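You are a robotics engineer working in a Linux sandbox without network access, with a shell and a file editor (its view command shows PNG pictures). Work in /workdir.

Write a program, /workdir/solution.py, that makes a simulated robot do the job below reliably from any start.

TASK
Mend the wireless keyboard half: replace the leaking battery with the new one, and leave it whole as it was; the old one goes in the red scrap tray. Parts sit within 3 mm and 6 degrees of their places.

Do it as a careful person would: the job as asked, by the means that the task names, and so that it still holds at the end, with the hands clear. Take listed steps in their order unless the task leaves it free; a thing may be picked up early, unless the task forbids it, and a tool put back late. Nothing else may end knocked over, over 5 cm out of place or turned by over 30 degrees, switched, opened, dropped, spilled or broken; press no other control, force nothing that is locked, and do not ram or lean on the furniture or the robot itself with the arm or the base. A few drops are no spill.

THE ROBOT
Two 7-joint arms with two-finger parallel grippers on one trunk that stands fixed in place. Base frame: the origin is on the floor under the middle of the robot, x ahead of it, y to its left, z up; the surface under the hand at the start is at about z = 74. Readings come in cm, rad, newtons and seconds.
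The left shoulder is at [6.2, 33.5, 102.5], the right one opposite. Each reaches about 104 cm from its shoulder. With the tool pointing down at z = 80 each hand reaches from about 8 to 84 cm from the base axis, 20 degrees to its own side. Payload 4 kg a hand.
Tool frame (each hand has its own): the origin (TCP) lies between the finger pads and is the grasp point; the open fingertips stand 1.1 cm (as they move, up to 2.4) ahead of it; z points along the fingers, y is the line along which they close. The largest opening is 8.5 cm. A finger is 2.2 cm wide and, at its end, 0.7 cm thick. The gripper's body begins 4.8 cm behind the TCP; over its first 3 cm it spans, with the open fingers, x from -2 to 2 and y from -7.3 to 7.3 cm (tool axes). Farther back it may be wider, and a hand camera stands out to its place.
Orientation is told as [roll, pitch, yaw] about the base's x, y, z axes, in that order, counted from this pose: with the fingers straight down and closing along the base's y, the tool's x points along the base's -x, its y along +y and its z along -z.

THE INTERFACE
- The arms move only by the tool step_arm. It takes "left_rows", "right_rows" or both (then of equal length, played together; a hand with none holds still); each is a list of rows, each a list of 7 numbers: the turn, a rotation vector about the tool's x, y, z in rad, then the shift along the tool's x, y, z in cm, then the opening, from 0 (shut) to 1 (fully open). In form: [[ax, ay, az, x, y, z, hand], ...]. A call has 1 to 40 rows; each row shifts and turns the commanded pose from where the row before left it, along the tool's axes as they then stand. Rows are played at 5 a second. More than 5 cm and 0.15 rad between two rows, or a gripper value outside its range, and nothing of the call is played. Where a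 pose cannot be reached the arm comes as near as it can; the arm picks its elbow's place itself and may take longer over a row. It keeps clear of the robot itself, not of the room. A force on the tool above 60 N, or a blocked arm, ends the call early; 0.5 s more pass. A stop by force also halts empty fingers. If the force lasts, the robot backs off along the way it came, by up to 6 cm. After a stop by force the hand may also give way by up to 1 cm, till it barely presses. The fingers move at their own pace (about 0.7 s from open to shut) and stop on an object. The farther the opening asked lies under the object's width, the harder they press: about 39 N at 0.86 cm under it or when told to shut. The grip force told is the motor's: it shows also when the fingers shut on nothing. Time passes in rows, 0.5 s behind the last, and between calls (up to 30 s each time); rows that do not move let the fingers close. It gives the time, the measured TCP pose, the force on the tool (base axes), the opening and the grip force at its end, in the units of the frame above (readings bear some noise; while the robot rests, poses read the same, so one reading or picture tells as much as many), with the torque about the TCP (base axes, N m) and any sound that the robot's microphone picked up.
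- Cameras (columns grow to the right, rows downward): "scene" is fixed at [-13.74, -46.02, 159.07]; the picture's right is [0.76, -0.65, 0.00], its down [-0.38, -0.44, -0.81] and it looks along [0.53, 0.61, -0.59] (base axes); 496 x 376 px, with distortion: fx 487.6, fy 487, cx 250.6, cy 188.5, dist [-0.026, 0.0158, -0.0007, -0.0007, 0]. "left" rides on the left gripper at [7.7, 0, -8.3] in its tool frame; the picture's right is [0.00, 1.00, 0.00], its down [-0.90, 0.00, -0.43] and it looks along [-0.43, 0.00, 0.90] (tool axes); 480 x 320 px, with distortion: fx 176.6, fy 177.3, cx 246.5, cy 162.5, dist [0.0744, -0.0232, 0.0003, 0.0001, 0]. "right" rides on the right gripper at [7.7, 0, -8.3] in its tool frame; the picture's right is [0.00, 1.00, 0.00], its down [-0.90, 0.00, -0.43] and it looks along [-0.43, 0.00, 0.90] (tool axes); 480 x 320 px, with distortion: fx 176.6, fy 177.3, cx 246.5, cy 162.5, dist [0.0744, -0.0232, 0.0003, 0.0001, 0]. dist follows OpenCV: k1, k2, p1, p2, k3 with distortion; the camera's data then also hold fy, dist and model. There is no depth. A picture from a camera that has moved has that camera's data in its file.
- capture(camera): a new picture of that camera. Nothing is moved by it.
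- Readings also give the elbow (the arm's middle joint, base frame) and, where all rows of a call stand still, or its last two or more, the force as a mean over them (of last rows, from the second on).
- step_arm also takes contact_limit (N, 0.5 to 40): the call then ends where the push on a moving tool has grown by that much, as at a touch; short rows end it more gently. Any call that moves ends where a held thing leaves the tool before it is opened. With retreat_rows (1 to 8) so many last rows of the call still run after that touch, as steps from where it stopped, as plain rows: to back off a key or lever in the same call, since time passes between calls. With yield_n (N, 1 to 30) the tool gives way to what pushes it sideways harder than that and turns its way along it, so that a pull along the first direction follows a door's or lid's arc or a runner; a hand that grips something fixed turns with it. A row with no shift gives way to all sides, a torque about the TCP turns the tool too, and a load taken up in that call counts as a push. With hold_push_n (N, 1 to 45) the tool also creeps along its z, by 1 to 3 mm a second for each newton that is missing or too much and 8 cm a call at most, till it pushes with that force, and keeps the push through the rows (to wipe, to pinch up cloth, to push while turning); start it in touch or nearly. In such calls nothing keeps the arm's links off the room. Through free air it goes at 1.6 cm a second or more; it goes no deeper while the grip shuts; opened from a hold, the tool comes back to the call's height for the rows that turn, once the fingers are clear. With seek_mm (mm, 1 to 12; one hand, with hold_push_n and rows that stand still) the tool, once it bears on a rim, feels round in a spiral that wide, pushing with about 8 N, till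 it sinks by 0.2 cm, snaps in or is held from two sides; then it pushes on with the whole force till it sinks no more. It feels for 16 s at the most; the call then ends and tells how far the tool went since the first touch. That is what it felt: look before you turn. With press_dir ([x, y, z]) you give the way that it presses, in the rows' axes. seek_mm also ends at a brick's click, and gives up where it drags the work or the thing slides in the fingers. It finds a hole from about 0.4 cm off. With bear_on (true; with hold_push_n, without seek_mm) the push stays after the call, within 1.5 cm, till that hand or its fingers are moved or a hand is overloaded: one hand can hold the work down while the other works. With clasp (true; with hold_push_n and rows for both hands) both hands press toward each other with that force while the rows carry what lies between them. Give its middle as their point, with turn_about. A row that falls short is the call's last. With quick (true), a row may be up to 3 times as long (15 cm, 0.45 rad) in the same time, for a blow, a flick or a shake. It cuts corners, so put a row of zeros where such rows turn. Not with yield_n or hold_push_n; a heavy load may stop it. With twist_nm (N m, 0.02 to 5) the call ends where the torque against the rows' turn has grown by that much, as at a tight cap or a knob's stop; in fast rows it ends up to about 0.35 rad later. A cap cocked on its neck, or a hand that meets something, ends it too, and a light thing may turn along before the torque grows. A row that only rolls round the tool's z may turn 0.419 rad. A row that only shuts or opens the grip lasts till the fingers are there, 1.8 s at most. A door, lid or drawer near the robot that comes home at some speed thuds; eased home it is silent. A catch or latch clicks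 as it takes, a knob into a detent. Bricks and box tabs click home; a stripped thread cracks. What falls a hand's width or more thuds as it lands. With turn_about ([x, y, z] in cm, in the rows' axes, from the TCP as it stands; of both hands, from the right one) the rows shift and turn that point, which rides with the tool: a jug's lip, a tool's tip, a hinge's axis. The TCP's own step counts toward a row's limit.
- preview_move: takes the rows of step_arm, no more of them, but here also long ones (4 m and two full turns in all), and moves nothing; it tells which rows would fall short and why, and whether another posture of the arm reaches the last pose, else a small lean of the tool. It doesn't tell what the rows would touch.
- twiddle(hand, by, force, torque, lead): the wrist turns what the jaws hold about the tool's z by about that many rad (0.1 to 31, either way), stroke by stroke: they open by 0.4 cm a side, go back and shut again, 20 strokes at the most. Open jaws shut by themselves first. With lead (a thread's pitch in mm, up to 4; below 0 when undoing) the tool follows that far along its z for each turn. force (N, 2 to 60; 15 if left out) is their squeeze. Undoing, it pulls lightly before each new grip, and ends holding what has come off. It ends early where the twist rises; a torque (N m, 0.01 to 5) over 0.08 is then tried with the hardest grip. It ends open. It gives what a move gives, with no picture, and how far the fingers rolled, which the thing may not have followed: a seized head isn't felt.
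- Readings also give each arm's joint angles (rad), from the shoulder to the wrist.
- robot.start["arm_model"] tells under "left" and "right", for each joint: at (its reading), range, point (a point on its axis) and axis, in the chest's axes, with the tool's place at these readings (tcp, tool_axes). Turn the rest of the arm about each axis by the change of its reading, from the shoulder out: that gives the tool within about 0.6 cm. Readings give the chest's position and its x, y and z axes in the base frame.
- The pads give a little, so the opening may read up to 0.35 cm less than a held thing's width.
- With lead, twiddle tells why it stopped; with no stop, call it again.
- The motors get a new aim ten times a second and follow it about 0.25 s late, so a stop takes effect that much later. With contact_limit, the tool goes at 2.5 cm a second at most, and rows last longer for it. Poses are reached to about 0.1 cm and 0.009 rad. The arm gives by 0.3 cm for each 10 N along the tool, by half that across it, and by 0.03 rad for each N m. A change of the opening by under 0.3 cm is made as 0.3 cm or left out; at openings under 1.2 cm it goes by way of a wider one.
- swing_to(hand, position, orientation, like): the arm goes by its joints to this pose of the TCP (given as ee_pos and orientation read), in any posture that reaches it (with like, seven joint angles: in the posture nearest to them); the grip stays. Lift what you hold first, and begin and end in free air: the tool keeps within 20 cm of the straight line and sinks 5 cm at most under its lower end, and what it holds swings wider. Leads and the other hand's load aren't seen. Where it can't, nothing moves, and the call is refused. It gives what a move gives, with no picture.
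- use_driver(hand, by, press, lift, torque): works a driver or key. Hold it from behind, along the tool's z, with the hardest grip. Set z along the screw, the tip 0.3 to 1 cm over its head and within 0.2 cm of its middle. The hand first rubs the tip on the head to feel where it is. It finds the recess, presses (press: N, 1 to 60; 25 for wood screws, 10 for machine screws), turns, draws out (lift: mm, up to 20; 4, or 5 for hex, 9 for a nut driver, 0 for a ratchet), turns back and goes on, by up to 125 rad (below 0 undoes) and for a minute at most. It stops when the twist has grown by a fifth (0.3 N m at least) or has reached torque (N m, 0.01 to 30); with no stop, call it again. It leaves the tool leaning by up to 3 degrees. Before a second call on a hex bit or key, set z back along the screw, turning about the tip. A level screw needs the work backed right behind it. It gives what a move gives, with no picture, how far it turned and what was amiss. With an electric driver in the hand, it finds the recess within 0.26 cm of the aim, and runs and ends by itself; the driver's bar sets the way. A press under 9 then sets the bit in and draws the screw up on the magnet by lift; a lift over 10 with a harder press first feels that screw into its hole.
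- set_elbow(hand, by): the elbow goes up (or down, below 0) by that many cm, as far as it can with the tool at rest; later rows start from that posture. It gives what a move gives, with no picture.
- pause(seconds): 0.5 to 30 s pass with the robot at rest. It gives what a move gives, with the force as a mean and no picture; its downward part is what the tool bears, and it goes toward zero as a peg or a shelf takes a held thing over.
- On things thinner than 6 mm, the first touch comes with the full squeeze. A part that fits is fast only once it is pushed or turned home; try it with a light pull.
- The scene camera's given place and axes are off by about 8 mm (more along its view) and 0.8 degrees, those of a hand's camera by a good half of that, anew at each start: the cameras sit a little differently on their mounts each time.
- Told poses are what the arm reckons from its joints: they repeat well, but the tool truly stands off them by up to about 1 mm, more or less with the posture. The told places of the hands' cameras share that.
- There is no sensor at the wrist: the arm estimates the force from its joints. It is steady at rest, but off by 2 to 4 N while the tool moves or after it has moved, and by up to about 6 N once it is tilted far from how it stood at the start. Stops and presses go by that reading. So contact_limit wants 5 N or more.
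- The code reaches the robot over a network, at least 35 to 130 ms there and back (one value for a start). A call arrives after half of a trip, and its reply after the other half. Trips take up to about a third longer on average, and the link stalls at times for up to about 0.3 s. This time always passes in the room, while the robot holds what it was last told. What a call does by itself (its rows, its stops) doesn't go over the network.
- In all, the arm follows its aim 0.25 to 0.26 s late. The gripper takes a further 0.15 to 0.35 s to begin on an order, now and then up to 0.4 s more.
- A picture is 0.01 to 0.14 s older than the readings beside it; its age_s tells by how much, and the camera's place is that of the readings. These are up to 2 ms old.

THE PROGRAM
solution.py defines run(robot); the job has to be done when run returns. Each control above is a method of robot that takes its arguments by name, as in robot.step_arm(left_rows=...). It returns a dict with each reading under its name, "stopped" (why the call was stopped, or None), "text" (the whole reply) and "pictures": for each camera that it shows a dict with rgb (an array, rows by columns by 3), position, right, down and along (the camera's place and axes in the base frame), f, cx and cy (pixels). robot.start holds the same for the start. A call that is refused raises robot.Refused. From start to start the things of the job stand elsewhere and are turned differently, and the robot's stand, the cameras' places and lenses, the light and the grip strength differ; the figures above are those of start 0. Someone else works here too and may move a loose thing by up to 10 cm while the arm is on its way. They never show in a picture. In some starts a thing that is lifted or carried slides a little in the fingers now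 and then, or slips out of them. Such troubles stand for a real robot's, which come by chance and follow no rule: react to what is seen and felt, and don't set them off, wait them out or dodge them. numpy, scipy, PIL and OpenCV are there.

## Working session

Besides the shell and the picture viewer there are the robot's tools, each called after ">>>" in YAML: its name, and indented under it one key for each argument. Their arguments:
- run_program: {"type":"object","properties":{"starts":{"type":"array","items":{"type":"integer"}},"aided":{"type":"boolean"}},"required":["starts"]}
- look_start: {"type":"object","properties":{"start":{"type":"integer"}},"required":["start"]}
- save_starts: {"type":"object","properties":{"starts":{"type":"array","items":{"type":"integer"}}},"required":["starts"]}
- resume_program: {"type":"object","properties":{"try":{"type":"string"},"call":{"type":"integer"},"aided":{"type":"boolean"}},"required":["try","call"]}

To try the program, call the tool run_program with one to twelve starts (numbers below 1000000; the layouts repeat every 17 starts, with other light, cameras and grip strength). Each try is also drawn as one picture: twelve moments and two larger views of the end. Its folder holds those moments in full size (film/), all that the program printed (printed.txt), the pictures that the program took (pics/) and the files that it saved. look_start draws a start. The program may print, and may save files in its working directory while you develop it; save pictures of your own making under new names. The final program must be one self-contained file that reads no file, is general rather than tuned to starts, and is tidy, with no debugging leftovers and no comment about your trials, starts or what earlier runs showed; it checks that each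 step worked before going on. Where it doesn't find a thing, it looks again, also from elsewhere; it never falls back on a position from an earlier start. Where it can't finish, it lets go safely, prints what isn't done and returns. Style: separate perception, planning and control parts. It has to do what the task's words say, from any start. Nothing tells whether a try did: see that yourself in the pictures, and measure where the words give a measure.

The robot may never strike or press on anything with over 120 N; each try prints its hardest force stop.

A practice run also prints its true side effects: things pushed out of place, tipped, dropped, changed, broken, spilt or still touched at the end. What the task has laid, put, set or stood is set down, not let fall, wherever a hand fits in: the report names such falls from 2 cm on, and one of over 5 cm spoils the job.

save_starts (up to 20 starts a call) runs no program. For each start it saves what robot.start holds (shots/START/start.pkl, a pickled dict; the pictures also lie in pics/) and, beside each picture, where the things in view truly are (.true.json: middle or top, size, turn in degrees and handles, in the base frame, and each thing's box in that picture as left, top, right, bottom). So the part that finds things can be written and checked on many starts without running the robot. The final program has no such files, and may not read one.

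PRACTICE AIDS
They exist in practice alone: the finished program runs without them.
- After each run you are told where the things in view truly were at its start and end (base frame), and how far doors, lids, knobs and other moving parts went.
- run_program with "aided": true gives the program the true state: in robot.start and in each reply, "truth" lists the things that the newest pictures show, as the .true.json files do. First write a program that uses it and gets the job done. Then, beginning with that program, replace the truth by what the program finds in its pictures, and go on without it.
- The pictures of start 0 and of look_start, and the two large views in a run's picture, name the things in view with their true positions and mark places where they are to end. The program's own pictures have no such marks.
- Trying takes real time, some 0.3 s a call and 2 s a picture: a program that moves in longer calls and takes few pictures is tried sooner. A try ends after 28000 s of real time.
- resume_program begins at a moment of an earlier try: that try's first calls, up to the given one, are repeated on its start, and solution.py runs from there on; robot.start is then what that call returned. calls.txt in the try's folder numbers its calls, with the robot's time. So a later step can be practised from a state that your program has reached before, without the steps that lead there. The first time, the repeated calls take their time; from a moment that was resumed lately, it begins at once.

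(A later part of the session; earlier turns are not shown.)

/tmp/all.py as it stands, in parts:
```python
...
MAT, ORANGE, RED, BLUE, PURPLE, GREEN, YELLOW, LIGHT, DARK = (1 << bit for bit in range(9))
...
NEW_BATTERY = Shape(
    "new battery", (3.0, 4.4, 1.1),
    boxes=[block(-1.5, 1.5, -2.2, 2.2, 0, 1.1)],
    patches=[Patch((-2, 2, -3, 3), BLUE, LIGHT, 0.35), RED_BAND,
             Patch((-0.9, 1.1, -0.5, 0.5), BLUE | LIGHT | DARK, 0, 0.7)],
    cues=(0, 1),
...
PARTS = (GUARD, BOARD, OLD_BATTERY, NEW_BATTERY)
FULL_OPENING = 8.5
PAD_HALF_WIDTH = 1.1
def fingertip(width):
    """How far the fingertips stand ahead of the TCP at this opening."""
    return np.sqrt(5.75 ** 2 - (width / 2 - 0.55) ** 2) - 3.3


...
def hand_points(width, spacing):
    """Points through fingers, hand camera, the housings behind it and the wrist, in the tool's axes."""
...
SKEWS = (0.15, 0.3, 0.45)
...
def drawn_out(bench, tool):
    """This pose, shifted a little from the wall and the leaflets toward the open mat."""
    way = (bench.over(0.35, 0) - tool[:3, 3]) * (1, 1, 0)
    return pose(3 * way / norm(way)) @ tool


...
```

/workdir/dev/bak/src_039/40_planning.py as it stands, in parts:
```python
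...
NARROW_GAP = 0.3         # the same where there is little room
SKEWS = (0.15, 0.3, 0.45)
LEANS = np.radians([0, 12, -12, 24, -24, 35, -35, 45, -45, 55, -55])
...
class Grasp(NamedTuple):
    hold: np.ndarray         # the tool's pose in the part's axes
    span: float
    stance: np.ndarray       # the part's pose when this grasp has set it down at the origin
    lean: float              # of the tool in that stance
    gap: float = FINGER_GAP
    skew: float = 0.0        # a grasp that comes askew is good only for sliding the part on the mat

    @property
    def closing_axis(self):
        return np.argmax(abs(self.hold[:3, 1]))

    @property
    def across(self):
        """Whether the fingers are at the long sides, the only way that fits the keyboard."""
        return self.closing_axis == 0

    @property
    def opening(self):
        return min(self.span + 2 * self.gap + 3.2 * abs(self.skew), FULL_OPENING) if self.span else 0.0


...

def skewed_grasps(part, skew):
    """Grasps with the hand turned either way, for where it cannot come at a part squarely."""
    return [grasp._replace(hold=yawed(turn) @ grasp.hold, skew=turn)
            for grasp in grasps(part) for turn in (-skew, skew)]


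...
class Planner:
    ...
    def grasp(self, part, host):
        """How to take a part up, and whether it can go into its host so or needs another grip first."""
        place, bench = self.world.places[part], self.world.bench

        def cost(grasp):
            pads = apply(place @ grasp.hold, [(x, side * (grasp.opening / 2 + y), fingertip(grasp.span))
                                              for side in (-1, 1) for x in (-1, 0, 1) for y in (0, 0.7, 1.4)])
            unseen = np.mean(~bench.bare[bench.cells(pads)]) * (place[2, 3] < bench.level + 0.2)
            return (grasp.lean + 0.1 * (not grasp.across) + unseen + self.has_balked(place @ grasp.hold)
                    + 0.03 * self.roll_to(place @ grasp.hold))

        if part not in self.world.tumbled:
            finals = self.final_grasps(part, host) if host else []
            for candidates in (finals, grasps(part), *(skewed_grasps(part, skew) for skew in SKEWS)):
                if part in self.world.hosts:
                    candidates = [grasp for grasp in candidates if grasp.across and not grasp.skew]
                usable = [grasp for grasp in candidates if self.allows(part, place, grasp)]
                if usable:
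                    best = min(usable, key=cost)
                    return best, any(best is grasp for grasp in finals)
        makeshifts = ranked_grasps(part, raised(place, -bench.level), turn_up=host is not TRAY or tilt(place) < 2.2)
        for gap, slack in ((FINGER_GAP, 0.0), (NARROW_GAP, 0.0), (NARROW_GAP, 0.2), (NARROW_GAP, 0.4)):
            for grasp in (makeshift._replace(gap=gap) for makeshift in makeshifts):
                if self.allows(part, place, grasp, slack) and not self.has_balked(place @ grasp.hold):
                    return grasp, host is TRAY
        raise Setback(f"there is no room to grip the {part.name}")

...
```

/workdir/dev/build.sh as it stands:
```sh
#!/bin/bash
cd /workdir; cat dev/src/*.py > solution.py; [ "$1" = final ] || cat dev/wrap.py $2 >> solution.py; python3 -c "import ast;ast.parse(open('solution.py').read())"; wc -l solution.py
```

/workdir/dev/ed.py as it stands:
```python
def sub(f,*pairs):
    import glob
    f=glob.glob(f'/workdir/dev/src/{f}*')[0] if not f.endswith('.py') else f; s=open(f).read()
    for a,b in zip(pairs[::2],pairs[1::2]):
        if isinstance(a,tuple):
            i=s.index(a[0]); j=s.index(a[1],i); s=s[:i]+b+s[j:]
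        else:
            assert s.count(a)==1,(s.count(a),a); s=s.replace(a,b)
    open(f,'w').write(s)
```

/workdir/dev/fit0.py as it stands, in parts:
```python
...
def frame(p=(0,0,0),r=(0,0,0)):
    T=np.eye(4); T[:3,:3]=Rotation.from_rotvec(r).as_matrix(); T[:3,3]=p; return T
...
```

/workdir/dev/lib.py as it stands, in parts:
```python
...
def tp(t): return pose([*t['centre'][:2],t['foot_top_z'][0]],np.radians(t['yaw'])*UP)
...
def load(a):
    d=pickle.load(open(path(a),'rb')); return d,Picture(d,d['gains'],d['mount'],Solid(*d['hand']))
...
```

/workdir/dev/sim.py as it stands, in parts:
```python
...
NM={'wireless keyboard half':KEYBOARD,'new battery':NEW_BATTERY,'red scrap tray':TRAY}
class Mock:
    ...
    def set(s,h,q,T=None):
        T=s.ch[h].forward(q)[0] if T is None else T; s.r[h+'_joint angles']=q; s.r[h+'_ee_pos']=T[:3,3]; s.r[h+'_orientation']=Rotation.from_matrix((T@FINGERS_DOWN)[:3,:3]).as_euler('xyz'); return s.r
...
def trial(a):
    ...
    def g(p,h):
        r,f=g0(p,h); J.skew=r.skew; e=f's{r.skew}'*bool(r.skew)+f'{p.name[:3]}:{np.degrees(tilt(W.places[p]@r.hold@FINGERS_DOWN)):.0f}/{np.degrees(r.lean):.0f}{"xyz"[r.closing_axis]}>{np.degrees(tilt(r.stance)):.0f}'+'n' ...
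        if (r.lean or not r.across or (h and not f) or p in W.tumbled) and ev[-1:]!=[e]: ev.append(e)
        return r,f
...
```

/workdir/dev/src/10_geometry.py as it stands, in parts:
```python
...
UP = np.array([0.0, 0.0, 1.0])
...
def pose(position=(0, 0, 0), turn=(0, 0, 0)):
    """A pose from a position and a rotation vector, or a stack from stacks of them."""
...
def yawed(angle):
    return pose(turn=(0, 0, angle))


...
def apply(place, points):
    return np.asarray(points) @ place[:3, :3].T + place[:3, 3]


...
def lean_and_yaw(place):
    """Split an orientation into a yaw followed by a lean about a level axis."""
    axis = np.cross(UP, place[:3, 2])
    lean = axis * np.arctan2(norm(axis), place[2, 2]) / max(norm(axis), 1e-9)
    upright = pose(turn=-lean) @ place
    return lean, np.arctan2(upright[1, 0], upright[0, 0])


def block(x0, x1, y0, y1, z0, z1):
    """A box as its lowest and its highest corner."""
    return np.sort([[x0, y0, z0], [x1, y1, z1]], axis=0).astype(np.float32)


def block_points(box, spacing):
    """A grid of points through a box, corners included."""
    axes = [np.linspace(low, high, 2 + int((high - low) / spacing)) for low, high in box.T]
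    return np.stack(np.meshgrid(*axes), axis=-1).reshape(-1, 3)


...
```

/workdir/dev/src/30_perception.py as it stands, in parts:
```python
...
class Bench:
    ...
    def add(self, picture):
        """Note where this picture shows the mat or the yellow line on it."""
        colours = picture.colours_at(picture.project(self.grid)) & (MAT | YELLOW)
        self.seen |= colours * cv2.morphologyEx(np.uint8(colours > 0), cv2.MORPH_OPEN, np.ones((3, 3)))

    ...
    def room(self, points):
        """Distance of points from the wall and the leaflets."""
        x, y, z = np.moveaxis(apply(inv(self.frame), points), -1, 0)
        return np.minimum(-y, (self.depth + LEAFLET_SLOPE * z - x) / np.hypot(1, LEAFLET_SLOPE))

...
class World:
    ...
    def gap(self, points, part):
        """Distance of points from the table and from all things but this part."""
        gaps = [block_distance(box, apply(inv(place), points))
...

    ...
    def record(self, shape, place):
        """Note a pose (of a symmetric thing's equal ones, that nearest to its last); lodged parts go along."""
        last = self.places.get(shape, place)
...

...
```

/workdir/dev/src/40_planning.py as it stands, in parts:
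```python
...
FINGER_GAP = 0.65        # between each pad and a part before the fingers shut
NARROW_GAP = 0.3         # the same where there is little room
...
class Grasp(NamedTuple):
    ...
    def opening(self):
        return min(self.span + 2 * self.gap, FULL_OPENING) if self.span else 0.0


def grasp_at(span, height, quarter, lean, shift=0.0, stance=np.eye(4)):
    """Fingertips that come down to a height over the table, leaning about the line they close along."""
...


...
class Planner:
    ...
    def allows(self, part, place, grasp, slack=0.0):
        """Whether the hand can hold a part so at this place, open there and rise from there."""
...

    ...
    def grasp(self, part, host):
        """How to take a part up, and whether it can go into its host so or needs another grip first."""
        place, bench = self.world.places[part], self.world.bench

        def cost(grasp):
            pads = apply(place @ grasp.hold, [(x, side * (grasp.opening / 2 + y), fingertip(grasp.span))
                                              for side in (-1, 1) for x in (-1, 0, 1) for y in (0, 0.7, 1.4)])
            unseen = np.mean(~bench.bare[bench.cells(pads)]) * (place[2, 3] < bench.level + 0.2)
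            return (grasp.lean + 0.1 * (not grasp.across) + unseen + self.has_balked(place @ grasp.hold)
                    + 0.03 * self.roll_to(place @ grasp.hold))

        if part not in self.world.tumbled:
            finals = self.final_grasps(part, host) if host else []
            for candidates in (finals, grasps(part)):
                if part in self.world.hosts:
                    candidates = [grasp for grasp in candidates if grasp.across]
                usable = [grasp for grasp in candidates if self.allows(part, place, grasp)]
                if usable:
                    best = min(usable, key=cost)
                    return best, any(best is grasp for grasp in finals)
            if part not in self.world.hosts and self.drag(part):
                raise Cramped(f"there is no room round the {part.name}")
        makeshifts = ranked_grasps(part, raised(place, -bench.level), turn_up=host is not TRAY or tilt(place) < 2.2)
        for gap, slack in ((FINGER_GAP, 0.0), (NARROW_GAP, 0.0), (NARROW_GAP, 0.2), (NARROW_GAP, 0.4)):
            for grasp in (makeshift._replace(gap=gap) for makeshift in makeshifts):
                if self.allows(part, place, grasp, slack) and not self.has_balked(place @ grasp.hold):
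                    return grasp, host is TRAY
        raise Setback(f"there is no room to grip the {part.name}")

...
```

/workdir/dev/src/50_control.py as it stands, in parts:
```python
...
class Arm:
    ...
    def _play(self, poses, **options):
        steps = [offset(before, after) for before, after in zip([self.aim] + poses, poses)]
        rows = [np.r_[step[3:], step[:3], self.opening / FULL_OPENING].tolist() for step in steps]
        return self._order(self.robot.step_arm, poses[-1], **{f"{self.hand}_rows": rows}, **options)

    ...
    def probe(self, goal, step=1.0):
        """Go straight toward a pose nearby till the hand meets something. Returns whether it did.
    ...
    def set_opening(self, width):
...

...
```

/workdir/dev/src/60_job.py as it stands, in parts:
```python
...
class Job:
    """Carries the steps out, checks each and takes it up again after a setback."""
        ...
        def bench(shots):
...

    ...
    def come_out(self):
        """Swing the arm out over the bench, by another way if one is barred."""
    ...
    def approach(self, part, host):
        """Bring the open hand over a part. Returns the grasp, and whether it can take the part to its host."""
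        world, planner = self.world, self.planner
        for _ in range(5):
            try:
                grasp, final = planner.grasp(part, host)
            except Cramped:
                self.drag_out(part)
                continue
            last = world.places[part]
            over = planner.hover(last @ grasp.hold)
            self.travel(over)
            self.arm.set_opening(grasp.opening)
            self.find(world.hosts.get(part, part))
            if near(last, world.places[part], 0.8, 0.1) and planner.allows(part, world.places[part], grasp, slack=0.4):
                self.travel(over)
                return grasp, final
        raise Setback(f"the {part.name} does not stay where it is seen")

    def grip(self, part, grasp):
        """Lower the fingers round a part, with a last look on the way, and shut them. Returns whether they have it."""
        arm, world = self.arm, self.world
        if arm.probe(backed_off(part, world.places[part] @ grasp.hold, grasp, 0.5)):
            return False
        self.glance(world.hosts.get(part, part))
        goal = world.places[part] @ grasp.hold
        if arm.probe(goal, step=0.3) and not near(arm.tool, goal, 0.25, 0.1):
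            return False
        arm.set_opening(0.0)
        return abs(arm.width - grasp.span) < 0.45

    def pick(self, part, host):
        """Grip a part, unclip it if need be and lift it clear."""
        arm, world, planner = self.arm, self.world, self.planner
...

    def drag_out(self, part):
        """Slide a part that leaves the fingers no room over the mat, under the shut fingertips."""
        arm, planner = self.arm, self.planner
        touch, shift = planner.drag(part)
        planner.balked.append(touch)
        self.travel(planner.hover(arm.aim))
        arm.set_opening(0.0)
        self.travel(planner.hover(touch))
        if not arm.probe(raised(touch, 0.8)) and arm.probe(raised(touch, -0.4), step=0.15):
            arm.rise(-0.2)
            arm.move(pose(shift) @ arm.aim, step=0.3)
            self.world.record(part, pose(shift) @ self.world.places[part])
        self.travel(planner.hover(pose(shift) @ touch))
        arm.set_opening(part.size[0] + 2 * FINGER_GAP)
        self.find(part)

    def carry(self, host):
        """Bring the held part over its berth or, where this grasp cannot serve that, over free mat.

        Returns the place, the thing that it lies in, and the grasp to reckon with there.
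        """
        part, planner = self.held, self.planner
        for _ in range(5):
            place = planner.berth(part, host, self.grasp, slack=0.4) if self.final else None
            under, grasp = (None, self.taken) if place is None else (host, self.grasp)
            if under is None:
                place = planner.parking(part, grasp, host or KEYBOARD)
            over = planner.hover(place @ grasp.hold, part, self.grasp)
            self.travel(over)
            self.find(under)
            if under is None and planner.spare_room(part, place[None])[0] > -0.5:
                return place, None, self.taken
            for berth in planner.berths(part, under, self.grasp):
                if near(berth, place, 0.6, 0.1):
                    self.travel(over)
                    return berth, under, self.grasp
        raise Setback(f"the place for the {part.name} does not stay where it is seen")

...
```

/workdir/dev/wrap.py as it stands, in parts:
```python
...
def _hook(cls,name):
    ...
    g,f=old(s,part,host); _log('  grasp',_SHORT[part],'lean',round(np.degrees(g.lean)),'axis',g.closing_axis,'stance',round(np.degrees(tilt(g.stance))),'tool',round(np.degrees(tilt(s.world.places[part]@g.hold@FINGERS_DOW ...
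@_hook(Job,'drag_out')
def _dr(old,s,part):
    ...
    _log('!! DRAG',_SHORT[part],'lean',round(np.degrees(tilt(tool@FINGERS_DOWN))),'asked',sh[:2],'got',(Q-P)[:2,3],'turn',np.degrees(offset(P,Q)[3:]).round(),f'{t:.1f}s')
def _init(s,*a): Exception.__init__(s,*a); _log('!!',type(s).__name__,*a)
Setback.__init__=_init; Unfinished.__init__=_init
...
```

```bash
cd /workdir/dev && grep -h "MOVED" ../runs/*/log.txt | python3 -c "
import sys,re,numpy as np
S=set()
for l in sys.stdin:
    n=l.split('MOVED')[1].split()[0]; v=[float(x) for x in re.findall(r'-?\d+\.?\d*',l.split('MOVED')[1])]
    d=np.subtract(v[4:6],v[0:2])
    if np.hypot(*d)>3 and abs(v[2]-v[6])<.15 and v[2]<75.6 and v[8]<3: S.add((n,v[0],v[1],round(float(np.hypot(*d)),1),round(np.degrees(np.arctan2(d[1],d[0]))),round((v[7]-v[3]+180)%360-180)))
for s in sorted(S): print(*s,end=' | ')
"; echo
python3 - <<'E'
from ed import sub
sub('40',('def centring','@functools.cache\ndef makeshift'),
'''@functools.cache
def grasps(part):
    """Grasps at the middle of an upright part, the least leaning first."""
    return [grasp_at(part.size[1 - quarter % 2], part.grip, quarter, lean, np.clip(-2 * lean, -0.7, 0.7))
            for lean in LEANS for quarter in range(4)]


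@functools.cache
def rakes(part):
    """Ways to set a finger down behind a side of an upright part, each with the way to push; the least leaning first."""
    found = []
    for lean, turn, width, side in itertools.product(LEANS, RAKE_TURNS, (0.0, FULL_OPENING), range(4)):
        half = np.roll(part.size[:2], side) / 2 + 0.4
        grasp = grasp_at(width, part.grip, turn, lean)
        points = apply(grasp.hold, hand_points(width, 0.3))
        low = points[points[:, 2] < part.size[2] + 0.1, :2]
        hind = low[norm(low - low[np.argmin(low[:, 0])], axis=1) < FULL_OPENING]
        shift = -half[0] - hind[:, 0].max(), -hind[hind[:, 0] > hind[:, 0].max() - 0.3, 1].mean()
        if (abs(low + shift) > half - 0.01).any(axis=1).all():
            facing = yawed(side * np.pi / 2)
            found.append((grasp._replace(hold=facing @ pose((*shift, 0)) @ grasp.hold), facing[:3, 0]))
    return found


''','''LEANS = np''','''RAKE_TURNS = [(half + sixth / 6) for sixth in sorted(range(-5, 7), key=abs) for half in (1, 3)]
LEANS = np''')
E
cat lib.py | head -20; cat > cov.py <<'E'
exec(open('/workdir/dev/sim.py').read().split('def trial')[0])
def setup(st):
    d=pickle.load(open(f'/workdir/shots/{st}/start.pkl','rb')); M=Mock(d); J=M.J=Job(M); M.held=None; M.true={}
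    for f in glob.glob(f'/workdir/shots/{st}/pics/*true.json'):
        for t in json.load(open(f))['things']:
            if 'centre' in t and t['name'] in NM: M.true[NM[t['name']]]=tp(t)
    W=J.world; b=W.bench; b.depth=28.5; L=apply(inv(b.frame),b.grid); b.seen=MAT*((L[...,0]>0)&(L[...,0]<b.depth)&(L[...,1]<0)&(L[...,1]>-57))
    for k in M.true: W.record(k,M.true[k])
    J.come_out(); return M,J
def samples(M,J,st,n):
    rng=np.random.default_rng(st); W=J.world; b=W.bench; p=NEW_BATTERY
    while n:
        an=rng.uniform(0,2*np.pi); P=pose(rng.uniform(5,10)*np.array([np.cos(an),np.sin(an),0]))@M.true[p]@yawed(rng.uniform(-.3,.3))
        pts=apply(P,block_points(block(-1.5,1.5,-2.2,2.2,0,0),.7))
        if b.room(pts).min()>.5 and W.gap(pts+UP,p).min()>.5 and apply(inv(b.frame),pts)[:,0].min()>.5: n-=1; yield P
def one(st):
    M,J=setup(st); p=NEW_BATTERY; pl=J.planner; out=[]
    if p not in M.true: return st,[]
    for P in samples(M,J,st,60):
        J.world.record(p,P)
        if any(pl.allows(p,P,g) for g in grasps(p)): out.append(None); continue
        sk=any(pl.allows(p,P,g._replace(hold=yawed(t)@g.hold,gap=.65+1.6*abs(t))) for g in grasps(p) for t in(.15,-.15,.3,-.3,.45,-.45))
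        r=[{(g.span,tuple((inv(J.world.bench.frame)@P)[:2,:3]@w)) for g,w in rakes(p) if ((inv(J.world.bench.frame)@P)[:2,:3]@w).sum()<-.3 and pl.allows(p,P,g,sl)} for sl in (0,.5)]
        out.append((apply(inv(J.world.bench.frame),P[:3,3])[:2].round(1),round(np.degrees(lean_and_yaw(inv(J.world.bench.frame)@P)[1])),sk,[sorted({x[0] for x in q}) for q in r]))
    return st,out
if __name__=='__main__':
    cv2.setNumThreads(1); t=time.time(); print(len(rakes(NEW_BATTERY)),time.time()-t); A=[]
    for st,out in Pool(2).imap(one,range(17)):
        h=[o for o in out if o]; A+=[(st,*o) for o in h]
        print(st,len(out),'hard',len(h),'noskew',sum(not o[2] for o in h),'norake',sum(not o[3][0] for o in h),sum(not o[3][1] for o in h),'no shut rake',sum(0 not in o[3][1] for o in h),'none',sum(not o[3][1] and not o[2] for o in h),flush=True)
    pickle.dump(A,open('/tmp/cov.pkl','wb'))
E
export OMP_NUM_THREADS=1 OPENBLAS_NUM_THREADS=1; timeout 560 python3 cov.py
```

```text
board 43.0 30.5 7.2 67 21 | board 43.3 19.5 6.5 105 -7 | board 59.2 32.6 9.0 89 -16 | guard 34.3 9.5 5.9 -113 -2 | guard 38.3 12.4 3.1 122 -1 | guard 39.0 11.7 7.9 -111 -5 | guard 44.3 8.5 6.3 -80 4 | guard 44.3 8.7 4.9 -102 3 | guard 44.4 8.5 5.5 -141 3 | guard 44.6 15.0 6.1 -124 -1 | guard 45.4 12.7 5.3 -154 -3 | guard 48.2 8.5 5.3 -93 -1 | guard 53.4 29.5 6.4 109 -2 | new 43.6 42.9 3.0 -69 0 | new 43.6 43.1 3.0 -67 0 | new 46.0 39.8 8.2 172 -4 | new 48.2 44.5 5.8 -45 -9 | new 54.4 50.4 7.9 155 -1 | new 58.5 39.1 5.1 65 0 | new 61.4 24.3 5.4 -117 -7 | new 63.4 35.5 8.9 84 1 | new 64.0 48.4 6.3 178 9 | 
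import pickle,json,time,glob,sys,os
exec(''.join(open(f).read() for f in sorted(glob.glob('/workdir/dev/src/*.py'))))
np.set_printoptions(precision=2,suppress=True,linewidth=200)
SH=dict(kb=KEYBOARD,new=NEW_BATTERY,tray=TRAY,guard=GUARD,board=BOARD,old=OLD_BATTERY)
PAL={MAT:(120,120,0),ORANGE:(0,140,255),RED:(0,0,220),BLUE:(255,60,0),PURPLE:(200,0,170),GREEN:(0,255,0),YELLOW:(0,255,255),LIGHT:(200,200,200),DARK:(20,20,20)}
def tp(t): return pose([*t['centre'][:2],t['foot_top_z'][0]],np.radians(t['yaw'])*UP)
def path(a):
    if ':' not in a: return a
    r,n=a.split(':'); return sorted(glob.glob(f'/workdir/runs/{r}/p{int(n):03d}.pkl' if '_' in r else f'/workdir/runs/*_start{r}/p{int(n):03d}.pkl'))[-1]
def load(a):
    d=pickle.load(open(path(a),'rb')); return d,Picture(d,d['gains'],d['mount'],Solid(*d['hand']))
def tile(p,c,r,size=380,labels=False,marks=()):
    if labels:
        im=np.zeros(p.colours.shape+(3,),np.uint8)
        for k,v in PAL.items(): im[p.colours==k]=v
    else: im=np.uint8(np.clip(p.rgb[:,:,::-1]/1.5,0,1)**.75*255)
    s=size/2/r; M=np.array([[s,0,size/2-s*c[0]],[0,s,size/2-s*c[1]]]); im=cv2.warpAffine(im,M,(size,size),flags=cv2.INTER_NEAREST if labels else cv2.INTER_CUBIC)
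    for u in marks: cv2.circle(im,tuple(np.rint((M@[*u,1])*16).astype(int)),20,(0,255,0),-1,cv2.LINE_AA,4)
    return im
def save(ims,k=5):
2112 2.297370672225952
0 60 hard 3 noskew 0 norake 0 0 no shut rake 0 none 0
1 60 hard 10 noskew 0 norake 2 1 no shut rake 1 none 0
2 60 hard 0 noskew 0 norake 0 0 no shut rake 0 none 0
3 60 hard 2 noskew 1 norake 1 0 no shut rake 1 none 0
4 60 hard 1 noskew 0 norake 0 0 no shut rake 0 none 0
5 60 hard 8 noskew 0 norake 1 0 no shut rake 0 none 0
6 60 hard 8 noskew 0 norake 0 0 no shut rake 0 none 0
7 60 hard 0 noskew 0 norake 0 0 no shut rake 0 none 0
8 60 hard 3 noskew 0 norake 0 0 no shut rake 0 none 0
9 60 hard 7 noskew 3 norake 2 0 no shut rake 3 none 0
10 60 hard 1 noskew 0 norake 0 0 no shut rake 0 none 0
11 60 hard 3 noskew 0 norake 2 0 no shut rake 2 none 0
12 60 hard 13 noskew 3 norake 5 1 no shut rake 3 none 0
13 60 hard 10 noskew 2 norake 3 1 no shut rake 2 none 1
14 60 hard 0 noskew 0 norake 0 0 no shut rake 0 none 0
15 60 hard 4 noskew 1 norake 3 2 no shut rake 2 none 1
16 60 hard 7 noskew 1 norake 2 0 no shut rake 1 none 0
```

```bash
cd /workdir/dev && cat > cov2.py <<'E'
exec(open('/workdir/dev/cov.py').read().split('def one')[0])
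A=[a for a in pickle.load(open('/tmp/cov.pkl','rb')) if not a[3]]
d=pickle.load(open('../runs/044_start3018/p084.pkl','rb')); print(d['depth'])
A.append((9,apply(inv(d['frame']),(53.2,46.9,74))[:2],98,False,None))
p=NEW_BATTERY
def f(a):
    st,xy,yaw,_,r=a; M,J=setup(st); b=J.world.bench; P=b.frame@pose((*xy,0),np.radians(yaw)*UP); J.world.record(p,P); pl=J.planner
    def fam(skews,extra,gap): return [g._replace(hold=yawed(t)@g.hold,gap=gap+1.6*abs(t)) for lean in LEANS for q in range(4) for g in [grasp_at(p.size[1-q%2],p.grip,q,lean,np.clip(-2*lean,-.7,.7)*(not extra)+(extra-1)*bool(extra)*np.sign(lean)*p.size[q%2]*.2)] for s in skews for t in (s,-s)]
    res=[int(any(pl.allows(p,P,g,sl) for g in F)) for F,sl in ((fam((.15,.3,.45),0,.65),.5),(fam((.15,.3,.45,.6),0,.65),0),(fam((.15,.3,.45,.6),0,.65),.5),(fam((.15,.3,.45),1,.65),.5),(fam((.15,.3,.45),2,.65),.5),(fam((.15,.3,.45,.6),1,.3),.5))]
    rk=[(g.span,round(np.degrees(g.lean))) for g,w in rakes(p) if ((inv(b.frame)@P)[:2,:3]@w).sum()<-.3 and pl.allows(p,P,g,.5)]
    return f'{st} {28.5-xy[0]:.1f} {-xy[1]:.1f} {yaw} {res} {sorted(set(rk))[:6]}'
for r in Pool(2).imap(f,A): print(r)
E
export OMP_NUM_THREADS=1 OPENBLAS_NUM_THREADS=1; timeout 560 python3 cov2.py
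```

```text
26.75175850923101
3 7.2 2.1 89 [1, 0, 1, 1, 1, 1] [(8.5, 24), (8.5, 35), (8.5, 45), (8.5, 55)]
9 4.4 7.4 105 [1, 0, 1, 1, 1, 1] [(0.0, 12), (0.0, 24), (0.0, 35), (0.0, 45), (0.0, 55), (8.5, 0)]
9 14.2 2.2 88 [1, 0, 1, 1, 1, 1] [(0.0, 55), (8.5, 24), (8.5, 35), (8.5, 45), (8.5, 55)]
9 3.6 6.8 82 [0, 0, 1, 1, 1, 1] [(0.0, 12), (0.0, 24), (0.0, 35), (0.0, 55), (8.5, 0), (8.5, 12)]
12 3.5 5.2 -125 [1, 0, 1, 1, 1, 1] [(8.5, 24), (8.5, 35), (8.5, 45), (8.5, 55)]
12 4.3 6.3 -135 [1, 0, 1, 1, 1, 1] [(0.0, 24), (0.0, 35), (0.0, 45), (0.0, 55), (8.5, 0), (8.5, 12)]
12 3.3 4.5 -133 [1, 0, 1, 1, 1, 1] [(8.5, 24), (8.5, 35)]
13 4.4 5.0 96 [1, 0, 1, 1, 1, 1] [(0.0, 24), (0.0, 35), (0.0, 45), (0.0, 55), (8.5, 12), (8.5, 24)]
13 3.2 2.5 99 [0, 0, 0, 0, 0, 0] []
15 9.3 3.2 48 [1, 1, 1, 1, 1, 1] []
16 3.5 5.3 -47 [1, 0, 1, 1, 1, 1] [(8.5, 24)]
9 5.8 6.1 98 [1, 1, 1, 1, 1, 1] [(0.0, 24), (0.0, 35), (0.0, 45), (0.0, 55), (8.5, 0), (8.5, 12)]
```

```bash
cd /workdir/dev && cp bak/src_039/{10_geometry,40_planning}.py src/ && python3 - <<'E'
from ed import sub
sub('60',('    def drag_out','    def carry'),'',
'''            try:
                grasp, final = planner.grasp(part, host)
            except Cramped:
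                self.drag_out(part)
                continue
''','''            grasp, final = planner.grasp(part, host)
''',
'''and shut them. Returns whether they have it."""
''','''and shut them. Returns whether they have it.

        A skewed grasp only slides the part out to where the next one can come at it squarely.
        """
''',
'''        arm.set_opening(0.0)
        return abs(arm.width''','''        arm.set_opening(0.0)
        if grasp.skew:
            arm.probe(drawn_out(world.bench, arm.tool), step=0.3)
            return False
        return abs(arm.width''')
sub('wrap.py',("@_hook(Job,'drag_out')",'def _init'),'')
E
diff bak/src_039/60_job.py src/60_job.py
cat > cov3.py <<'E'
exec(open('/workdir/dev/cov.py').read().split('def one')[0])
p=NEW_BATTERY
LX={0:(73.7,22.5),1:(73,21),2:(78.4,26),3:(71.1,30.7),4:(63.6,20),5:(95.9,-28.7),6:(78.1,22.8),7:(63.7,22.5),8:(78,23.6),9:(66.3,28.4),10:(77,22.9),11:(72.1,21.9),12:(83.8,33),13:(72.2,32.6),14:(73.4,22),15:(73.7,22.5),16:(71.8,17.6)}
d=pickle.load(open('../runs/044_start3018/p084.pkl','rb')); C=apply(inv(d['frame']),(66.3,28.4,74))[0]-d['depth']
def fam(skews,cen,gap): return [g._replace(hold=yawed(t)@g.hold,gap=gap,skew=t) for s in skews for lean in LEANS for q in range(4) for g in [grasp_at(p.size[1-q%2],p.grip,q,lean,np.clip(-2*lean,-.7,.7)*cen)] for t in (s,-s)]
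S3,S4=(.15,.3,.45),(.15,.3,.45,.6)
FS=[(fam(S3,1,.65),0),(fam(S4,1,.65),0),(fam(S4,1,.65),.3),(fam(S4,1,.3),.3),(fam(S4,0,.65),.3),(fam(S4,0,.3),.3),(fam(S4,1,.3),.5)]
def one(st):
    M,J=setup(st); pl=J.planner; b=J.world.bench; b.depth=apply(inv(b.frame),(*LX[st],74))[0]-C; out=[]
    Ps=list(samples(M,J,st,120))
    if st==9: Ps.append(b.frame@inv(d['frame'])@pose((53.35,46.6,d['level']),np.radians(98)*UP))
    for P in Ps:
        if st==9 and P is Ps[-1]: b.depth=d['depth']
        J.world.record(p,P)
        if any(pl.allows(p,P,g) for g in grasps(p)): continue
        r=[any(pl.allows(p,P,g) for g in FS[0][0])]
        r+=[r[0] or any(pl.allows(p,P,g,sl) for g in F) for F,sl in FS[1:]]; out.append(r)
    return st,np.array(out,bool).reshape(-1,len(FS))
T=0
for st,o in Pool(2).imap(one,range(17)): T=T+(~o).sum(0); print(st,len(o),(~o).sum(0),o[-1] if st==9 else '')
print(C,T)
E
export OMP_NUM_THREADS=1 OPENBLAS_NUM_THREADS=1; timeout 570 python3 cov3.py
```

```text
185c185
<         """Grip a part and lift it clear."""
---
>         """Grip a part, unclip it if need be and lift it clear."""
187a188,189
>         unloaded = arm.force
>         clipped = arm.clicked = part.clicks and part in world.hosts
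194,195c196,201
<         self.held, self.final, arm.load = part, final, arm.width
<         self.grasp = self.taken = grasp._replace(hold=inv(world.places[part]) @ arm.tool)
---
>         taken = grasp._replace(hold=inv(world.places[part]) @ arm.tool)
>         if clipped and not arm.pull_free(unloaded):
>             arm.set_opening(grasp.opening)
>             raise Setback(f"the {part.name} does not come off the keyboard")
>         self.held, self.final, arm.load = part, final, grasp.span
>         self.grasp = self.taken = taken
0 9 [0 0 0 0 0 0 0] 
1 22 [0 0 0 0 0 0 0] 
2 1 [0 0 0 0 0 0 0] 
3 9 [6 6 5 3 1 1 1] 
4 0 [0 0 0 0 0 0 0] 
5 13 [0 0 0 0 0 0 0] 
6 14 [4 4 4 4 4 1 3] 
7 0 [0 0 0 0 0 0 0] 
8 6 [1 1 0 0 0 0 0] 
9 23 [11 11  8  7  6  4  3] [False False False False  True  True  True]
10 2 [1 1 0 0 0 0 0] 
11 4 [0 0 0 0 0 0 0] 
12 28 [8 8 4 4 1 1 0] 
13 25 [7 7 4 3 3 2 1] 
14 0 [0 0 0 0 0 0 0] 
15 6 [1 0 0 0 0 0 0] 
16 29 [6 4 0 0 0 0 0] 
9.236465767488525 [45 42 25 21 15  9  8]
```

```bash
cd /workdir/dev && python3 - <<'E'
from ed import sub
sub('40','SKEWS = (0.15, 0.3, 0.45)','SKEWS = (0.15, 0.3, 0.45, 0.6)',
'''    skew: float = 0.0        # a''','''    skewed: bool = False     # a''',
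'''self.span + 2 * self.gap + 3.2 * abs(self.skew)''','''self.span + 2 * self.gap''',
('def skewed_grasps','@functools.cache\ndef makeshift'),
'''@functools.cache
def skewed_grasps(part):
    """Grasps with the hand turned either way, for where it cannot come at a part squarely; the least turned first."""
    body, found = block_points(part.boxes[0], 0.2), []
    for drawn_back, skew, grasp, way in itertools.product((0, 1, 2), SKEWS, grasps(part), (-1, 1)):
        hold = yawed(way * skew) @ pose(drawn_back * grasp.hold[:3, 2] * (-1, -1, 0)) @ grasp.hold
        x, y, z = apply(inv(hold), body).T
        between = y[(abs(x) < PAD_HALF_WIDTH + 0.15) & (z < fingertip(grasp.span) + 0.15)]
        if np.ptp(between) > grasp.span:
            centred = hold @ pose((0, (between.min() + between.max()) / 2, 0))
            found.append(grasp._replace(hold=centred, span=np.ptp(between).round(1), skewed=True))
    return found


''',
'''            for candidates in (finals, grasps(part), *(skewed_grasps(part, skew) for skew in SKEWS)):
                if part in self.world.hosts:
                    candidates = [grasp for grasp in candidates if grasp.across and not grasp.skew]
''','''            for candidates in (finals, grasps(part)):
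                if part in self.world.hosts:
                    candidates = [grasp for grasp in candidates if grasp.across]
''',
'''        for gap, slack in ((FINGER_GAP, 0.0)''','''        if part not in self.world.tumbled and part not in self.world.hosts:
            makeshifts = skewed_grasps(part) + makeshifts
        for gap, slack in ((FINGER_GAP, 0.0)''')
sub('60','if grasp.skew:','if grasp.skewed:')
sub('cov3.py',('def fam','def one'),'''F=skewed_grasps(p); N=[g._replace(gap=.3) for g in F]; print(len(F),sorted({float(g.span) for g in F}))
FS=[(F,0),(N,0),(N,.2),(N,.4),(N,.6)]
''')
sub('sim.py',"J.skew=r.skew; e=f's{r.skew}'*bool(r.skew)","J.skew=r.skewed; e='s'*r.skewed")
E
grep -n "free_radius" sim.py | cut -c1-80; export OMP_NUM_THREADS=1 OPENBLAS_NUM_THREADS=1; timeout 570 python3 cov3.py; python3 -c "
exec(open('lib.py').read())
for p in PARTS: t=time.time(); print(p.name,len(skewed_grasps(p)),max(g.span for g in skewed_grasps(p)),round(time.time()-t,1))"
```

```text
57:                if J.planner.free_radius(shape,pts).min()>1.5 or shape is KEY
1024 [3.2, 3.3, 3.4, 3.5, 3.6, 3.7, 3.8, 3.9, 4.0, 4.2, 4.3, 4.4, 4.5, 4.6, 4.7, 4.8, 4.9, 5.0, 5.1, 5.3]
0 9 [0 0 0 0 0] 
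1 22 [0 0 0 0 0] 
2 1 [0 0 0 0 0] 
3 9 [3 3 1 0 0] 
4 0 [0 0 0 0 0] 
5 13 [0 0 0 0 0] 
6 14 [3 2 1 0 0] 
7 0 [0 0 0 0 0] 
8 6 [0 0 0 0 0] 
9 23 [8 7 5 3 2] [False False  True  True  True]
10 2 [0 0 0 0 0] 
11 4 [0 0 0 0 0] 
12 28 [2 1 0 0 0] 
13 25 [7 6 3 1 0] 
14 0 [0 0 0 0 0] 
15 6 [0 0 0 0 0] 
16 29 [0 0 0 0 0] 
9.236465767488525 [23 19 10  4  2]
guard 1056 9.0 0.6
controller board 976 7.2 0.2
leaking battery 1024 5.3 0.2
new battery 1024 5.3 0.2
```

```bash
cd /workdir/dev && python3 - <<'E'
from ed import sub
sub('40','if np.ptp(between) > grasp.span:','if grasp.span < np.ptp(between) < FULL_OPENING - 2 * NARROW_GAP:')
E
./build.sh x dev/res3018.py
```

```text
1998 solution.py
```

>>> resume_program:
  try: "039_start3018"
  call: 84
  aided: true

```text
start 3018: the program ran to its end; ended at 407 s after 166 calls; force stops 0; side effects: none; picture: runs/046_start3018/film.png
truly, at the start (base frame, cm): wireless keyboard half middle [44.7, 26.9, 75.5], turned -93.0 degrees; new battery middle [48.2, 44.5, 74.5], turned 92.0 degrees; controller guard middle [44.4, 21.3, 77.1], turned -93.0 degrees; red scrap tray top [50.0, 10.0, 74.4], turned -90.0 degrees; macro pad board middle [41.8, -12.0, 76.4], turned -89.0 degrees; board rest middle [46.5, -12.0, 74.7], turned -90.0 degrees; red scrap tray middle [50.0, 10.0, 75.2], turned -90.0 degrees; four-key switch plate middle [51.2, -12.0, 75.7], turned -91.0 degrees; battery leaflet middle [66.3, 28.4, 87.3], turned -89.0 degrees; macro pad base middle [50.0, -32.5, 75.7], turned -90.0 degrees
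truly, at the end (base frame, cm): wireless keyboard half middle [44.7, 26.9, 75.5], turned -93.0 degrees; controller guard middle [44.5, 21.3, 77.1], turned -93.0 degrees; leaking battery middle [49.7, 10.0, 74.9], turned -90.0 degrees; red scrap tray top [50.0, 10.0, 74.4], turned -90.0 degrees; red scrap tray middle [50.0, 10.0, 75.2], turned -90.0 degrees; battery leaflet middle [66.4, 28.3, 87.3], turned -89.0 degrees; macro pad leaflet middle [68.7, -30.5, 87.3], turned -90.0 degrees; macro pad base middle [50.0, -32.5, 75.7], turned -90.0 degrees; four-key switch plate middle [51.2, -12.0, 75.7], turned -91.0 degrees; board rest middle [46.5, -12.0, 74.7], turned -90.0 degrees; macro pad board middle [41.8, -12.0, 76.4], turned -89.0 degrees
The battery is replaced and the keyboard is whole.
```

```bash
cd /workdir/dev && cat ../runs/046_start3018/log.txt | grep -vE "travel/follow" | sed 's/  */ /g; s/step_arm //; s/q5,7 \[[^]]*\]//' | cut -c1-130 | head -42
```

```text
 1 0 see new err [-0.28 -0.13 -0.01 0. -0. -0.84] tilt 0 1.2s
 1 0 STEP new kb
 1 0 grasp new lean 24 axis 1 stance 0 tool 24 gap 0.3 final False
 9 174 pick/approach/set_opening [53.33, 46.45, 82.62] -109 F [0.0, -2.2, -0.6] w 5.87  
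 10 174 see new err [-0.21 -0.14 -0.01 0. -0. -0.67] tilt 0 0.1s
 10 174 grasp new lean 24 axis 1 stance 0 tool 24 gap 0.3 final False
 19 194 see new err [-0.24 -0.11 -0.01 0. 0. -0.35] tilt 0 0.1s
 20 196 pick/grip/probe [53.3, 46.52, 77.8] 72 F [-1.1, -1.0, 1.6] w 5.87  
 21 196 see new err [-0.22 -0.1 -0.01 0. 0. -0.58] tilt 0 0.1s
 22 198 pick/grip/probe [53.2, 46.51, 77.39] 72 F [-0.5, -2.4, -0.2] w 5.87  stopped in row 4 (left hand): the force on the tool c
 23 200 pick/grip/probe [53.29, 46.45, 77.37] 72 F [-2.8, -2.9, 4.9] w 5.87  stopped in row 5 (left hand): the force on the tool c
 23 200 !! Setback the fingers could not get hold of the new battery
 23 200 grasp new lean 35 axis 0 stance 0 tool 35 gap 0.3 final False
 24 208 travel/rise/move [53.28, 46.38, 82.55] 72 F [-0.6, -0.8, -0.1] w 5.87  
 33 222 pick/approach/set_opening [52.78, 46.35, 82.54] -147 F [-0.1, -1.0, 0.4] w 4.8  
 34 222 see new err [-0.24 -0.22 -0.01 0. 0. -0.53] tilt 0 0.1s
 35 224 pick/grip/probe [52.93, 46.29, 77.94] -147 F [-1.0, -0.3, 0.5] w 4.8  
 36 224 see new err [-0.26 -0.21 -0.01 0. 0. -0.46] tilt 0 0.1s
 37 226 pick/grip/probe [52.9, 46.3, 76.82] -147 F [-0.3, -1.1, -0.2] w 4.8  
 38 228 pick/grip/set_opening [52.94, 46.23, 77.04] -147 F [-0.2, -1.4, 4.0] w 3.28  
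 39 228 !! MOVED new [53.3, 46.7, 74.6] 110.0 -> [51.6, 44.4, 74.6] 113.0 2
 39 230 pick/grip/probe [51.11, 43.88, 77.11] -146 F [-0.5, 0.7, 2.4] w 3.17  
 40 232 bring/pick/set_opening [51.02, 43.87, 76.98] -146 F [-0.8, -1.0, 0.4] w 4.8  
 40 232 !! Setback the fingers could not get hold of the new battery
 40 232 grasp new lean 35 axis 0 stance 0 tool 35 gap 0.3 final False
 41 241 travel/rise/move [51.04, 43.89, 82.59] -146 F [0.1, -0.7, 0.2] w 4.8  
 43 242 see new err [-0.29 -0.2 -0.01 -0. 0. -0.64] tilt 0 1.3s
 43 242 grasp new lean 0 axis 0 stance 0 tool 0 gap 0.65 final True
 53 259 pick/approach/set_opening [51.76, 44.07, 82.29] -157 F [-0.6, -1.5, 1.5] w 4.31  
 54 259 see new err [-0.21 -0.09 -0.01 -0. 0. -0.67] tilt 0 0.1s
 55 262 pick/grip/probe [51.67, 44.13, 77.87] -157 F [1.9, -0.3, -1.0] w 4.31  
 56 262 see new err [-0.22 -0.09 -0.01 -0. 0. -0.23] tilt 0 0.1s
 57 264 pick/grip/probe [51.71, 44.13, 76.69] -156 F [0.6, -1.7, -0.1] w 4.31  
 58 266 pick/grip/set_opening [51.71, 44.13, 76.71] -156 F [0.8, -1.5, -0.2] w 2.99  
 59 268 pick/rise/move [51.72, 44.17, 80.67] -156 F [0.5, -1.4, 0.1] w 2.99  
 60 268 hold new [-0.07 0.05 -0.02 -2.86 -0.19 -0.25] err [-0.21 0.05 -0.07 -2.98 -0.18 -0.59] tilt 0 
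 72 284 hold new [0.12 0.03 0.17 3.67 0.08 0.16] err [ 0.21 -0.01 0.03 3.73 0.06 -0.05] tilt 3 seat [ 0.12 0.06 2.44 3.73 0.06 -0.
 72 284 see kb err [ 0.15 0.16 -0.04 -0.05 -0.02 0.08] tilt 0 0.1s
 73 286 bring/put/probe [44.47, 21.17, 78.99] -3 F [-0.2, 0.1, -1.6] w 2.99  
 74 286 hold new [-0.04 -0.03 0.04 -0.36 0.64 0.5 ] err [ 0.17 -0.07 0.16 -0.52 0.7 -0.15] tilt 1 seat [ 0.01 -0.05 0.79 -0.47 0.7
 74 286 see kb err [ 0.13 0.15 -0.04 -0.09 -0.07 0.06] tilt 0 0.1s
 75 286 insert/align/probe [44.49, 21.28, 78.83] -3 F [0.4, -2.6, -0.6] w 2.99  
```

```bash
cd /workdir; ls; ls dev dev/src; cat dev/build.sh; wc -l dev/src/*.py; awk 'length>120' dev/src/*.py | head
```

```text
dev
pics
runs
shots
solution.py
start0
dev:
all_left.png
all_right.png
all_scene.png
audit.py
bak
bare.py
base.py
build.sh
c.py
c1.py
cal.py
cam.py
cov.py
cov2.py
cov3.py
data.py
dbg.py
e1.py
e10.py
e2.py
e3.py
e4.py
e5.py
e6.py
e7.py
e8.py
e9.py
ed.py
felt.py
fit0.py
g1.py
inject.py
inject2.py
k1.py
lay.py
lg.sh
lib.py
loc.py
m.png
m2.png
mont.py
mos.py
o1.py
o2.py
p.sh
res3018.py
roll.py
s1.txt
s3.py
sim.py
sim1.py
sim2.py
sim2.txt
src
sum.sh
sw.py
sw2.py
t1.py
t2.py
t3.py
t4.py
ts.sh
tum.py
tum2.py
tum3.py
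v.py
w.py
why.py
wrap.py
xhead.py
zoom.py

dev/src:
10_geometry.py
20_shapes.py
30_perception.py
40_planning.py
50_control.py
60_job.py
#!/bin/bash
cd /workdir; cat dev/src/*.py > solution.py; [ "$1" = final ] || cat dev/wrap.py $2 >> solution.py; python3 -c "import ast;ast.parse(open('solution.py').read())"; wc -l solution.py
  148 dev/src/10_geometry.py
  189 dev/src/20_shapes.py
  586 dev/src/30_perception.py
  450 dev/src/40_planning.py
  163 dev/src/50_control.py
  367 dev/src/60_job.py
 1903 total
```

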